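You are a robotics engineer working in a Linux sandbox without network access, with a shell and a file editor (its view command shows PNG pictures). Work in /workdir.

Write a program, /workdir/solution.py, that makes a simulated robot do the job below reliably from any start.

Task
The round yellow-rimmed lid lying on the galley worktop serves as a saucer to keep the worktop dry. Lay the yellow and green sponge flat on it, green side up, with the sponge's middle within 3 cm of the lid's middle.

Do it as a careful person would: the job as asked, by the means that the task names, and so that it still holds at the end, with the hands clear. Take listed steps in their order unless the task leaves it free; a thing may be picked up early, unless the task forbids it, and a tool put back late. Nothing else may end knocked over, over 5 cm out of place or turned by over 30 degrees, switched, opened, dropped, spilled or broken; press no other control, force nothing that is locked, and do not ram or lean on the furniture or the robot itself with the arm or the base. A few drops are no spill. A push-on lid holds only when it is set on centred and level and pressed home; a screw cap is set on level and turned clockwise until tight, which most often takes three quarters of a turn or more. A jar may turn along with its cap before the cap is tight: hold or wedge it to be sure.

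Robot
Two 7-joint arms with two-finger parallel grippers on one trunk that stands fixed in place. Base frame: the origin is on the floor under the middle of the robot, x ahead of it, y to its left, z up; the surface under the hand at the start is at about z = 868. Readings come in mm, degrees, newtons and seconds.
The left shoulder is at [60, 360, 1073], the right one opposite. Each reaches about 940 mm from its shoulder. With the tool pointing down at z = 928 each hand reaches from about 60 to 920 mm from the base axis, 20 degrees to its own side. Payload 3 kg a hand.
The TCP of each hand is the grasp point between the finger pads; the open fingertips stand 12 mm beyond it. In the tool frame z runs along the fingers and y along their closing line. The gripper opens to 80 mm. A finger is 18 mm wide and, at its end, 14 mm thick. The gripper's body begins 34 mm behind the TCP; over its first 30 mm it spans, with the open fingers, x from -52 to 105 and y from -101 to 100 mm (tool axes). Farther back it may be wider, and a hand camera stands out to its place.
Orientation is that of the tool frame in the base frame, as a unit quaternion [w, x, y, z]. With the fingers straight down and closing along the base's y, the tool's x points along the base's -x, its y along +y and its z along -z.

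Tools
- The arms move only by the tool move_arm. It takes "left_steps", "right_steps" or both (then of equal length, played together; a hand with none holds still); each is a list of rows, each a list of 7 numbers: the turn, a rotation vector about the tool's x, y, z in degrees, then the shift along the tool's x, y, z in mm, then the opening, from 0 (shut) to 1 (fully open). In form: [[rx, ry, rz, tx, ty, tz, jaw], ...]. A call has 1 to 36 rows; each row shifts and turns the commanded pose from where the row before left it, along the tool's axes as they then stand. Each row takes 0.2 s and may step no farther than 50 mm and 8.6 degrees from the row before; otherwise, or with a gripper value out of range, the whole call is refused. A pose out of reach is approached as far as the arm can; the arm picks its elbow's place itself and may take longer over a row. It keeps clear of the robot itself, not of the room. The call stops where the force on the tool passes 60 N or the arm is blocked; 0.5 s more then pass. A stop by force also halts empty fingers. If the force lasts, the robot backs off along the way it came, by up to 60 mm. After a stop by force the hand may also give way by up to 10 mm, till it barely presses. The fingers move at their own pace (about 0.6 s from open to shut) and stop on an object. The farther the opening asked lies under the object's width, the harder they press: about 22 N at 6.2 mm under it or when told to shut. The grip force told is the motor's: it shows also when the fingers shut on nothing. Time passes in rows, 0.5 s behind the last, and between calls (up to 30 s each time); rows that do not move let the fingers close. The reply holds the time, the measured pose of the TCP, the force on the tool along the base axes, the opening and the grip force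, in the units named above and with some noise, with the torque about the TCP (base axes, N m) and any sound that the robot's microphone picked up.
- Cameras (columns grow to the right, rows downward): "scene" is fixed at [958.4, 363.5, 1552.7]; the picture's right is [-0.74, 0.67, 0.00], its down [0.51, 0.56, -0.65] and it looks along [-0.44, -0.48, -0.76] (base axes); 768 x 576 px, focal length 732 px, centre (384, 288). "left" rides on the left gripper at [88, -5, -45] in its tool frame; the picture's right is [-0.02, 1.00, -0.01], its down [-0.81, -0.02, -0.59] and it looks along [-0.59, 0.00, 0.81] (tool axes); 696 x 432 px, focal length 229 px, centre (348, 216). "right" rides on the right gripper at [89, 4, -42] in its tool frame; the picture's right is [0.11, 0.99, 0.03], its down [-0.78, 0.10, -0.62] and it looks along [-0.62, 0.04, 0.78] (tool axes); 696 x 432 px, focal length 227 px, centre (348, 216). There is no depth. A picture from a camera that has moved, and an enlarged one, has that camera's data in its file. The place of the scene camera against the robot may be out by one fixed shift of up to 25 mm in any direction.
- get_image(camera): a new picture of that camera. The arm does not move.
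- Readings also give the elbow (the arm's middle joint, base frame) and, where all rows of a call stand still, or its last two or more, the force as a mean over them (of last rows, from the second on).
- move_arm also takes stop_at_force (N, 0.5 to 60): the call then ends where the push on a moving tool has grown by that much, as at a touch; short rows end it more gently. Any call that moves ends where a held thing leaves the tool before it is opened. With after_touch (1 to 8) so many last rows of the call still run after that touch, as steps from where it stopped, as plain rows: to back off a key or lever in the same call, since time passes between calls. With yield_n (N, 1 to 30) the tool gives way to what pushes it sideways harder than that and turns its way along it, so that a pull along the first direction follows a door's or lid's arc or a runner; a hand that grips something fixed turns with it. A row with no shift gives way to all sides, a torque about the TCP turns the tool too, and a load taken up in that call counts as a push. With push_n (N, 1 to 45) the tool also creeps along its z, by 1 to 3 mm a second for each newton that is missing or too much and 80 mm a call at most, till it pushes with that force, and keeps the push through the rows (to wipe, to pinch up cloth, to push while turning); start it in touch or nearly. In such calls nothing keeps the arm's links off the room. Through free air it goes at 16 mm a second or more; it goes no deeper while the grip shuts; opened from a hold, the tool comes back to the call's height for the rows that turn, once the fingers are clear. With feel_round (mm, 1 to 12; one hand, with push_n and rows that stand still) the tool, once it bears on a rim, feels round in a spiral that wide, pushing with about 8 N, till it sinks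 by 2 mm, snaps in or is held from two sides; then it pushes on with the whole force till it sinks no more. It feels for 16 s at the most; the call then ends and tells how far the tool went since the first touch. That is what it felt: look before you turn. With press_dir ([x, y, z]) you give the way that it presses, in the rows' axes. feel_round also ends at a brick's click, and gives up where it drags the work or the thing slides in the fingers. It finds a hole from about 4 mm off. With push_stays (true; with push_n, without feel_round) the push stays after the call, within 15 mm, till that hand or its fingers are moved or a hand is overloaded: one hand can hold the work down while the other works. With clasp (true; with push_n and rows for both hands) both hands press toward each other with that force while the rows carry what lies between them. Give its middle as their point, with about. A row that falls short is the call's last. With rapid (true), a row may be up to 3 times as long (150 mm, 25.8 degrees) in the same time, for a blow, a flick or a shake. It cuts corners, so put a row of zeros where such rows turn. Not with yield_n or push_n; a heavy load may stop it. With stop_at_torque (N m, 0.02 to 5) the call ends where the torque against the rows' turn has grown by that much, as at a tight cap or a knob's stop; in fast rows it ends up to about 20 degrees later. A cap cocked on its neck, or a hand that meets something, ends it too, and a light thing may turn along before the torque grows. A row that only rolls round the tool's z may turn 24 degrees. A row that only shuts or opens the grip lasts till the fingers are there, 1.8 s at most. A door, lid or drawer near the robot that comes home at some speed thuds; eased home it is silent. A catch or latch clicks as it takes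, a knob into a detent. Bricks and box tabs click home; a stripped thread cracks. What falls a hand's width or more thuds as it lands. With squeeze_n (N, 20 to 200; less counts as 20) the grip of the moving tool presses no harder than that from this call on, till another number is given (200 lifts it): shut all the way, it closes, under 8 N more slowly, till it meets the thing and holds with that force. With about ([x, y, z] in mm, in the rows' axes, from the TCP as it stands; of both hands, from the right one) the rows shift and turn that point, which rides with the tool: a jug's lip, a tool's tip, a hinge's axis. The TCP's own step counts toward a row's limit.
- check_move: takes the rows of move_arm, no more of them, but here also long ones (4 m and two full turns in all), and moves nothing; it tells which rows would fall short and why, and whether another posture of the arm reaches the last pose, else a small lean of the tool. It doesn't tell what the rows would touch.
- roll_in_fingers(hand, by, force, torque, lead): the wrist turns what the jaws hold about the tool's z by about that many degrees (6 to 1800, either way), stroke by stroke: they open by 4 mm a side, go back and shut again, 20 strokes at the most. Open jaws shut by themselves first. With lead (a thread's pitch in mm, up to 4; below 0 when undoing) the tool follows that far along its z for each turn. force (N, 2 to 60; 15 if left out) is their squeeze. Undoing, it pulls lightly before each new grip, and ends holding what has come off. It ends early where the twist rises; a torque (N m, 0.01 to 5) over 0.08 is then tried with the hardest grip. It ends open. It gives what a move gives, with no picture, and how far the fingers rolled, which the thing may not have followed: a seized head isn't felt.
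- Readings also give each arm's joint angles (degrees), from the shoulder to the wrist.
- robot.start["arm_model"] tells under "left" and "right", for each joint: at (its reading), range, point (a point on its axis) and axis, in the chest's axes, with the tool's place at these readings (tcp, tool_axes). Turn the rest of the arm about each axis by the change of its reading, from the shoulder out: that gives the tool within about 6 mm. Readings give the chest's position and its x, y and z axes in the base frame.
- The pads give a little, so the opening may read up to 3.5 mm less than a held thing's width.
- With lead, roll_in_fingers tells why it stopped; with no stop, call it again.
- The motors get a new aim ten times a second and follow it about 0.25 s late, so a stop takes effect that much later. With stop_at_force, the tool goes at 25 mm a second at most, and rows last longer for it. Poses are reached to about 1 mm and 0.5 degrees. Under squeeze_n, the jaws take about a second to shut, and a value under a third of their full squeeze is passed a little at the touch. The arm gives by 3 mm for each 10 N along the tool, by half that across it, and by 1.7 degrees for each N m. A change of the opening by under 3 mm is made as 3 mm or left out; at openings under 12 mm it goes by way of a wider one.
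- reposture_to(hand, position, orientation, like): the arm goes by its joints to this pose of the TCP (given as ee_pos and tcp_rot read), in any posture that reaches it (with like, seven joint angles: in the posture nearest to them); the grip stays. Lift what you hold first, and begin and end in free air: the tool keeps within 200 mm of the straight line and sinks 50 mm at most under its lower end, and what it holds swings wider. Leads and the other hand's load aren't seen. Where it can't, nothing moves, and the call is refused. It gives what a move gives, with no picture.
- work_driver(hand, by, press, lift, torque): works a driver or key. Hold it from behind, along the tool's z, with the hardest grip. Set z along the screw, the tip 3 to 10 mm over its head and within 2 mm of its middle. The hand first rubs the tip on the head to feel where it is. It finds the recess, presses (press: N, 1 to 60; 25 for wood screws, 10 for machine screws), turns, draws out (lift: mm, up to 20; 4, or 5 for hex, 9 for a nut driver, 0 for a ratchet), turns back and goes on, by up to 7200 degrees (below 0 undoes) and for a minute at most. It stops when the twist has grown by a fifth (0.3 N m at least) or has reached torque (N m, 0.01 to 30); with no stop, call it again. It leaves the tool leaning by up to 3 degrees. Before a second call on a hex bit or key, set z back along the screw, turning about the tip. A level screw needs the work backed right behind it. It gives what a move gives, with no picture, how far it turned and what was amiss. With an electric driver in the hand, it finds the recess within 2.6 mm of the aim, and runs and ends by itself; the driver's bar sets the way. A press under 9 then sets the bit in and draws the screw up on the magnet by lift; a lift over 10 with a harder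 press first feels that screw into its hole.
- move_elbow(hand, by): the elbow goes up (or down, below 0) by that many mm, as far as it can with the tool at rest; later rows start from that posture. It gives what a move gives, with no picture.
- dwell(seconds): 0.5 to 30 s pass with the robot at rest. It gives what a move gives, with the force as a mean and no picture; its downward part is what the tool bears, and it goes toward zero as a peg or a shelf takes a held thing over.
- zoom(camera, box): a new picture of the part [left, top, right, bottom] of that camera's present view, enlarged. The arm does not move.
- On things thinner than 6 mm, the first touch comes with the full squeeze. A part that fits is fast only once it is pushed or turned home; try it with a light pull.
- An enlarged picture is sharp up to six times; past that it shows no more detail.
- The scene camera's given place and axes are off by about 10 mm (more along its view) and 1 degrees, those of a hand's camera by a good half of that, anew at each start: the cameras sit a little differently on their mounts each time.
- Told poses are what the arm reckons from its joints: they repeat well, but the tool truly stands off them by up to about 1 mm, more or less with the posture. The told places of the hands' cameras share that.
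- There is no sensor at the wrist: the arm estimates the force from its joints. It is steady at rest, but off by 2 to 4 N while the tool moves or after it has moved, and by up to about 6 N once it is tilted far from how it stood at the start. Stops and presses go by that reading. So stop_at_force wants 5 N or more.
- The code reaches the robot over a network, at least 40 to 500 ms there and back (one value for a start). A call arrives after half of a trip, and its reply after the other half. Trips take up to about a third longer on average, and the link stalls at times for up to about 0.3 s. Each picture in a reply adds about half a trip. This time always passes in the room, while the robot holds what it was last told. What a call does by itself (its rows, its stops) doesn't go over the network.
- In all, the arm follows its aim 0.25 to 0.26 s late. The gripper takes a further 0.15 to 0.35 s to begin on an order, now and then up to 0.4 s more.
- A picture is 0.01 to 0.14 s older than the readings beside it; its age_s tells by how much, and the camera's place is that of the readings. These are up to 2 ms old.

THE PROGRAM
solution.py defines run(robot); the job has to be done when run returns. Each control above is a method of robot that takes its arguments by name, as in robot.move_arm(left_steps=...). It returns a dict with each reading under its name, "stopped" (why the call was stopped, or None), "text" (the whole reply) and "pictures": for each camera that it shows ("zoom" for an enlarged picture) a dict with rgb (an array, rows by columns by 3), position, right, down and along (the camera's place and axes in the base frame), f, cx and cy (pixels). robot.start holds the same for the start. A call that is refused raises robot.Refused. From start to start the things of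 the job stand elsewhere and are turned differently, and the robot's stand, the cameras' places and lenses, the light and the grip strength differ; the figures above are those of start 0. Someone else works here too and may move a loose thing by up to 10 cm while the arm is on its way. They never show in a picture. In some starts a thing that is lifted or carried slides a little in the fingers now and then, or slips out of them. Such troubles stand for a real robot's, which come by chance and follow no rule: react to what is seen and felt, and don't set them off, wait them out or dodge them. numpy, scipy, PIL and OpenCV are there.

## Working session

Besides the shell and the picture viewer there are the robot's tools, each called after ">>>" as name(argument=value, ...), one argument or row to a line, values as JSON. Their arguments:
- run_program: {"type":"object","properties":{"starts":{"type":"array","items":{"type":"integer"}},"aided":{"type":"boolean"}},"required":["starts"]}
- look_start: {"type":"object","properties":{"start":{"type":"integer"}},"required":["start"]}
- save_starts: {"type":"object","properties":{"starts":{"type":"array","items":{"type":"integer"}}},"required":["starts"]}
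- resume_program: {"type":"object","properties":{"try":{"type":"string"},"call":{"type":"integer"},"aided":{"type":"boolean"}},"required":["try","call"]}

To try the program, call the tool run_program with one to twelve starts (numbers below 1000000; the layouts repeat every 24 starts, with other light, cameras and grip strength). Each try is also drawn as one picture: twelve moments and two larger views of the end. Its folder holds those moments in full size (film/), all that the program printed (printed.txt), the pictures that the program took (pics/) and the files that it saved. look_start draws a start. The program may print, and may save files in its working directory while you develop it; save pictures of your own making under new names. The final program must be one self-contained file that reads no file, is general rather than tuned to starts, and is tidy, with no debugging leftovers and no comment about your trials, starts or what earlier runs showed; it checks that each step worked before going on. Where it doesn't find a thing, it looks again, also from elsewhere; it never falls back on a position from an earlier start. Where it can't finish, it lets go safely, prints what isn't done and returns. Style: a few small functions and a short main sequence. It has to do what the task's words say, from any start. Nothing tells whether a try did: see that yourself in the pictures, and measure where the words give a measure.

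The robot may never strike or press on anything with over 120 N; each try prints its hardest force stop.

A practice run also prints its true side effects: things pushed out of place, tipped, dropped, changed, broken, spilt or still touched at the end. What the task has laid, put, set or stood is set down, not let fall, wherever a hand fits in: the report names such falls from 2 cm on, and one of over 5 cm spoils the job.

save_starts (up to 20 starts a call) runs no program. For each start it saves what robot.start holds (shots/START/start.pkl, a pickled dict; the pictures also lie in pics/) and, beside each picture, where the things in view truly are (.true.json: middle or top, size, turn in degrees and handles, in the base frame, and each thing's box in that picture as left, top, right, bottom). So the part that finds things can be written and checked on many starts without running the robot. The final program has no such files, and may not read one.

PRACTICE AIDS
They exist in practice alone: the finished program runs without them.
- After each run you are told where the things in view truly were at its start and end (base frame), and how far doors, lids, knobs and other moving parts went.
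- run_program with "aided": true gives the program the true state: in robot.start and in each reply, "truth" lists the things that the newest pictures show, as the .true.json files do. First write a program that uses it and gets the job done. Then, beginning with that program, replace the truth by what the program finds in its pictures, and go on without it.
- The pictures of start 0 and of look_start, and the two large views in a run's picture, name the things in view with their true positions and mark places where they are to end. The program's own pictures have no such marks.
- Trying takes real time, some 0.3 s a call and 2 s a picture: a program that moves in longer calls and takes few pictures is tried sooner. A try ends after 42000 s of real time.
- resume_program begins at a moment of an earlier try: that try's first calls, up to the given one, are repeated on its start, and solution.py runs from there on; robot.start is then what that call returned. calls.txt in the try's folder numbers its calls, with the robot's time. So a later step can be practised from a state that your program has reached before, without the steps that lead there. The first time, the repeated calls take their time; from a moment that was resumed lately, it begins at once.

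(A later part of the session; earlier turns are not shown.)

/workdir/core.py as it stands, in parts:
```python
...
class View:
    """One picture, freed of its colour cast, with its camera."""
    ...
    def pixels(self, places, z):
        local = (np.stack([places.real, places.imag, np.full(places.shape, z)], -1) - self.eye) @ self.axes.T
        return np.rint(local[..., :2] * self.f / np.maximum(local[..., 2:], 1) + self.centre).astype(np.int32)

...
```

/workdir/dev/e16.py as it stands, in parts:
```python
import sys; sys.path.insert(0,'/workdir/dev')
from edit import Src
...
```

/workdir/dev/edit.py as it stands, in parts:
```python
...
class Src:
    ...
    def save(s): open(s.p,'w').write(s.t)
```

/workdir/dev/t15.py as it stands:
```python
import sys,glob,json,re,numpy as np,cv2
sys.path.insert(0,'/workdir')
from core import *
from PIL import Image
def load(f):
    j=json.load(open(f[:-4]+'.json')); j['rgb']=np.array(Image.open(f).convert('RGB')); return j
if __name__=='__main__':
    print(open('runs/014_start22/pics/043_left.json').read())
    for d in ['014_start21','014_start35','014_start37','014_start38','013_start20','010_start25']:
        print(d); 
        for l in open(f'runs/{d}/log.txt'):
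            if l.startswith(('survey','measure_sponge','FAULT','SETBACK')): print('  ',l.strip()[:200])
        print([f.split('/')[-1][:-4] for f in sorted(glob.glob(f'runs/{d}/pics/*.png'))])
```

View /workdir/runs/016_start500022/film.png

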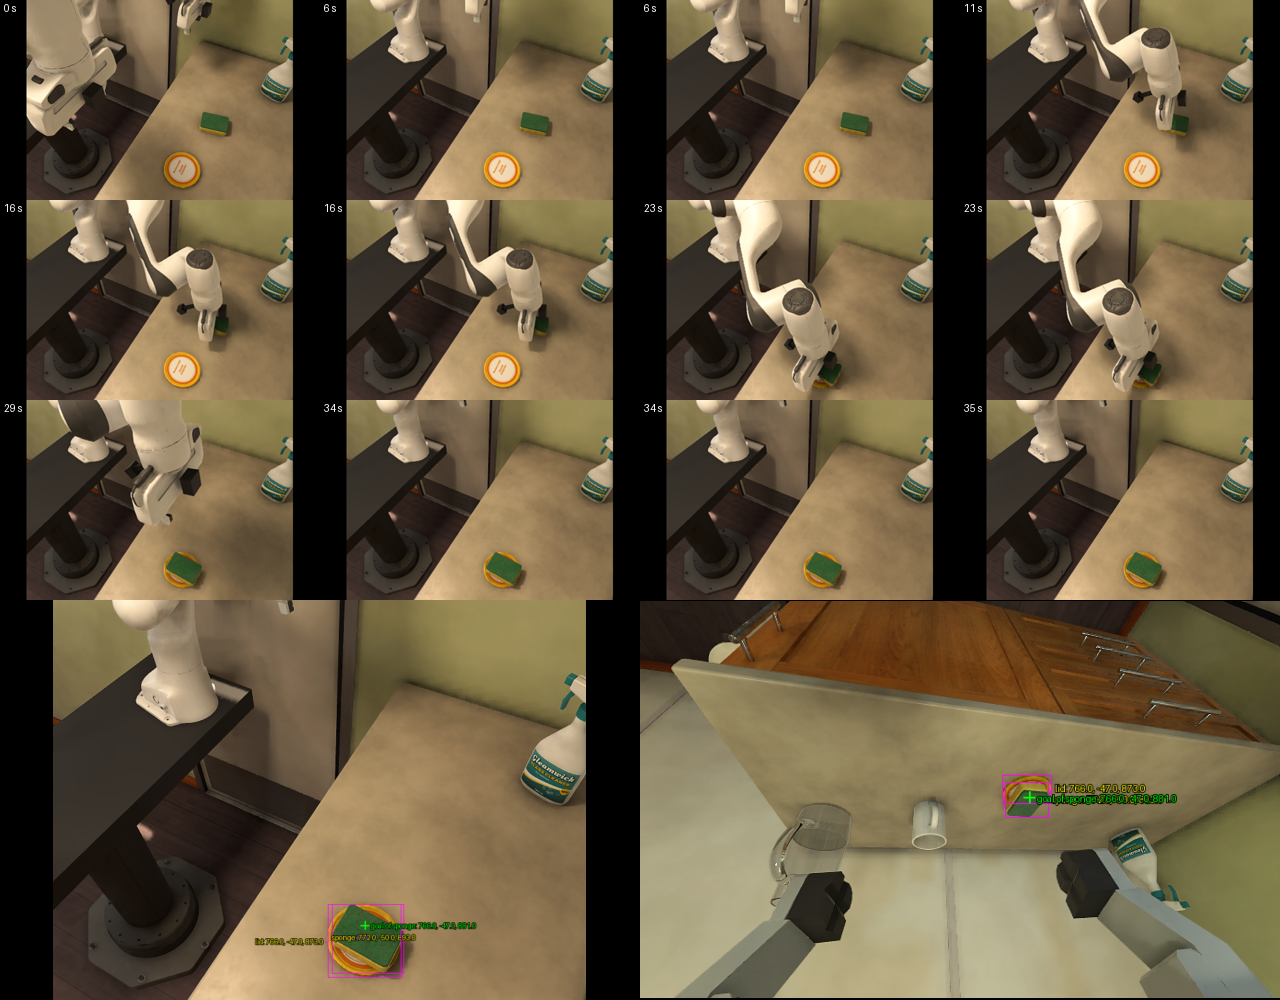

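```bash
cd /workdir && cmp core.py solution.py && cmp solution.py runs/017_start500039/solution.py && echo same; ls runs/017_start500039/film; head -5 runs/017_start500029/calls.txt | cut -c1-200; grep -il "stop" runs/01[67]_*/calls.txt | wc -l; grep -h "stopped" runs/01[67]_*/calls.txt | cut -c1-220 | head -20; cat runs/01[67]_*/printed.txt | cut -c1-7 | sort | uniq -c
python - <<'E'
import sys,glob; sys.path.insert(0,'/workdir/dev')
from t15 import *
end={16:(729,-94,892,730,-96,872),17:(731,-96,945,733,-95,924),18:(745,-42,882,748,-44,862),19:(716,57,866,713,63,846),20:(800,-80,960,802,-81,938),21:(720,-127,877,721,-127,857),22:(772,-50,893,766,-47,873),23:(767,2,909,772,4,889),24:(781,-82,847,778,-82,827),25:(740,38,883,741,38,863),26:(776,-91,968,779,-93,946),27:(748,-89,941,748,-90,920),28:(724,4,994,727,4,972),29:(725,39,879,726,44,858),30:(762,-73,987,760,-67,965),31:(769,-130,947,766,-132,925),32:(791,-102,866,796,-103,847),33:(772,-93,982,772,-92,960),34:(739,16,864,736,15,844),35:(777,-33,872,775,-33,852),36:(785,83,945,786,80,923),37:(777,-134,979,771,-135,957),38:(742,-113,986,741,-114,964),39:(767,-103,983,772,-103,961)}
off=[np.hypot(v[0]-v[3],v[1]-v[4]) for v in end.values()]; print('true offsets',np.round(off,1),max(off)); print('dz',{v[2]-v[5] for v in end.values()})
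T=[]
for k,v in end.items():
    d=glob.glob(f'runs/01[67]_start5000{k}')[0]
    p=load(sorted(glob.glob(d+'/pics/*right.png'))[-1]); w=View(p)
    u,r0=w.pixels(np.array([complex(v[3],v[4])]),v[5]+12)[0]; r=100*w.f/np.linalg.norm(w.eye-v[3:]); s=200/(2*r)
    im=cv2.warpAffine(p['rgb'],np.array([[s,0,-s*(u-r)],[0,s,-s*(r0-r)]]),(200,200),flags=cv2.INTER_CUBIC)[::-1,::-1].copy()
    cv2.putText(im,f'5000{k}',(4,16),0,0.5,(255,255,255),1); T.append(im)
Image.fromarray(np.vstack([np.hstack(T[i:i+6]) for i in range(0,24,6)])).save('dev/ends.png')
E
```

```text
same
00_0s.png
01_7s.png
02_7s.png
03_13s.png
04_19s.png
05_19s.png
06_25s.png
07_25s.png
08_30s.png
09_38s.png
10_38s.png
11_43s.png
1 1.8 s move_arm
2 2.1 s get_image
3 3.3 s move_arm
4 6.0 s move_arm
5 6.3 s get_image
0
     24 Done: t
true offsets [2.2 2.2 3.6 6.7 2.2 1.  6.7 5.4 3.  1.  3.6 1.  3.  5.1 6.3 3.6 5.1 1.
 3.2 2.  3.2 6.1 1.4 5. ] 6.708203932499369
dz {19, 20, 21, 22}
```

View /workdir/dev/ends.png

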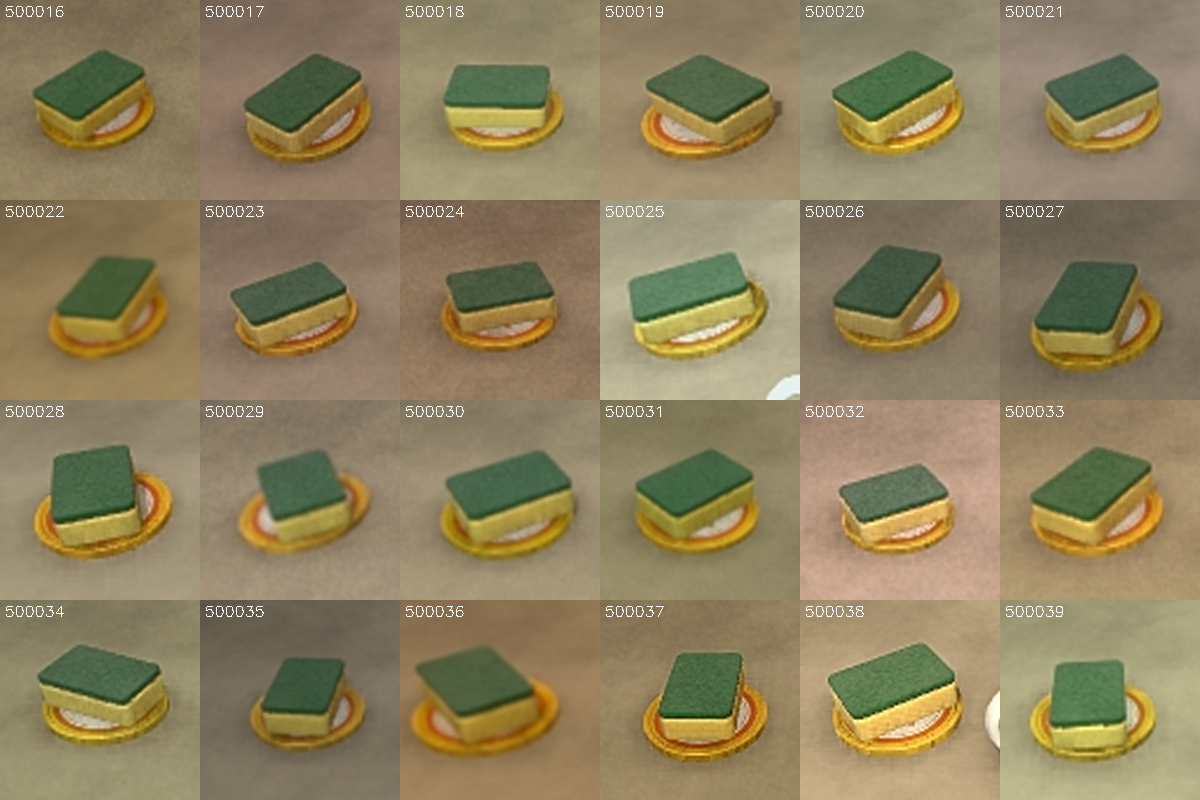

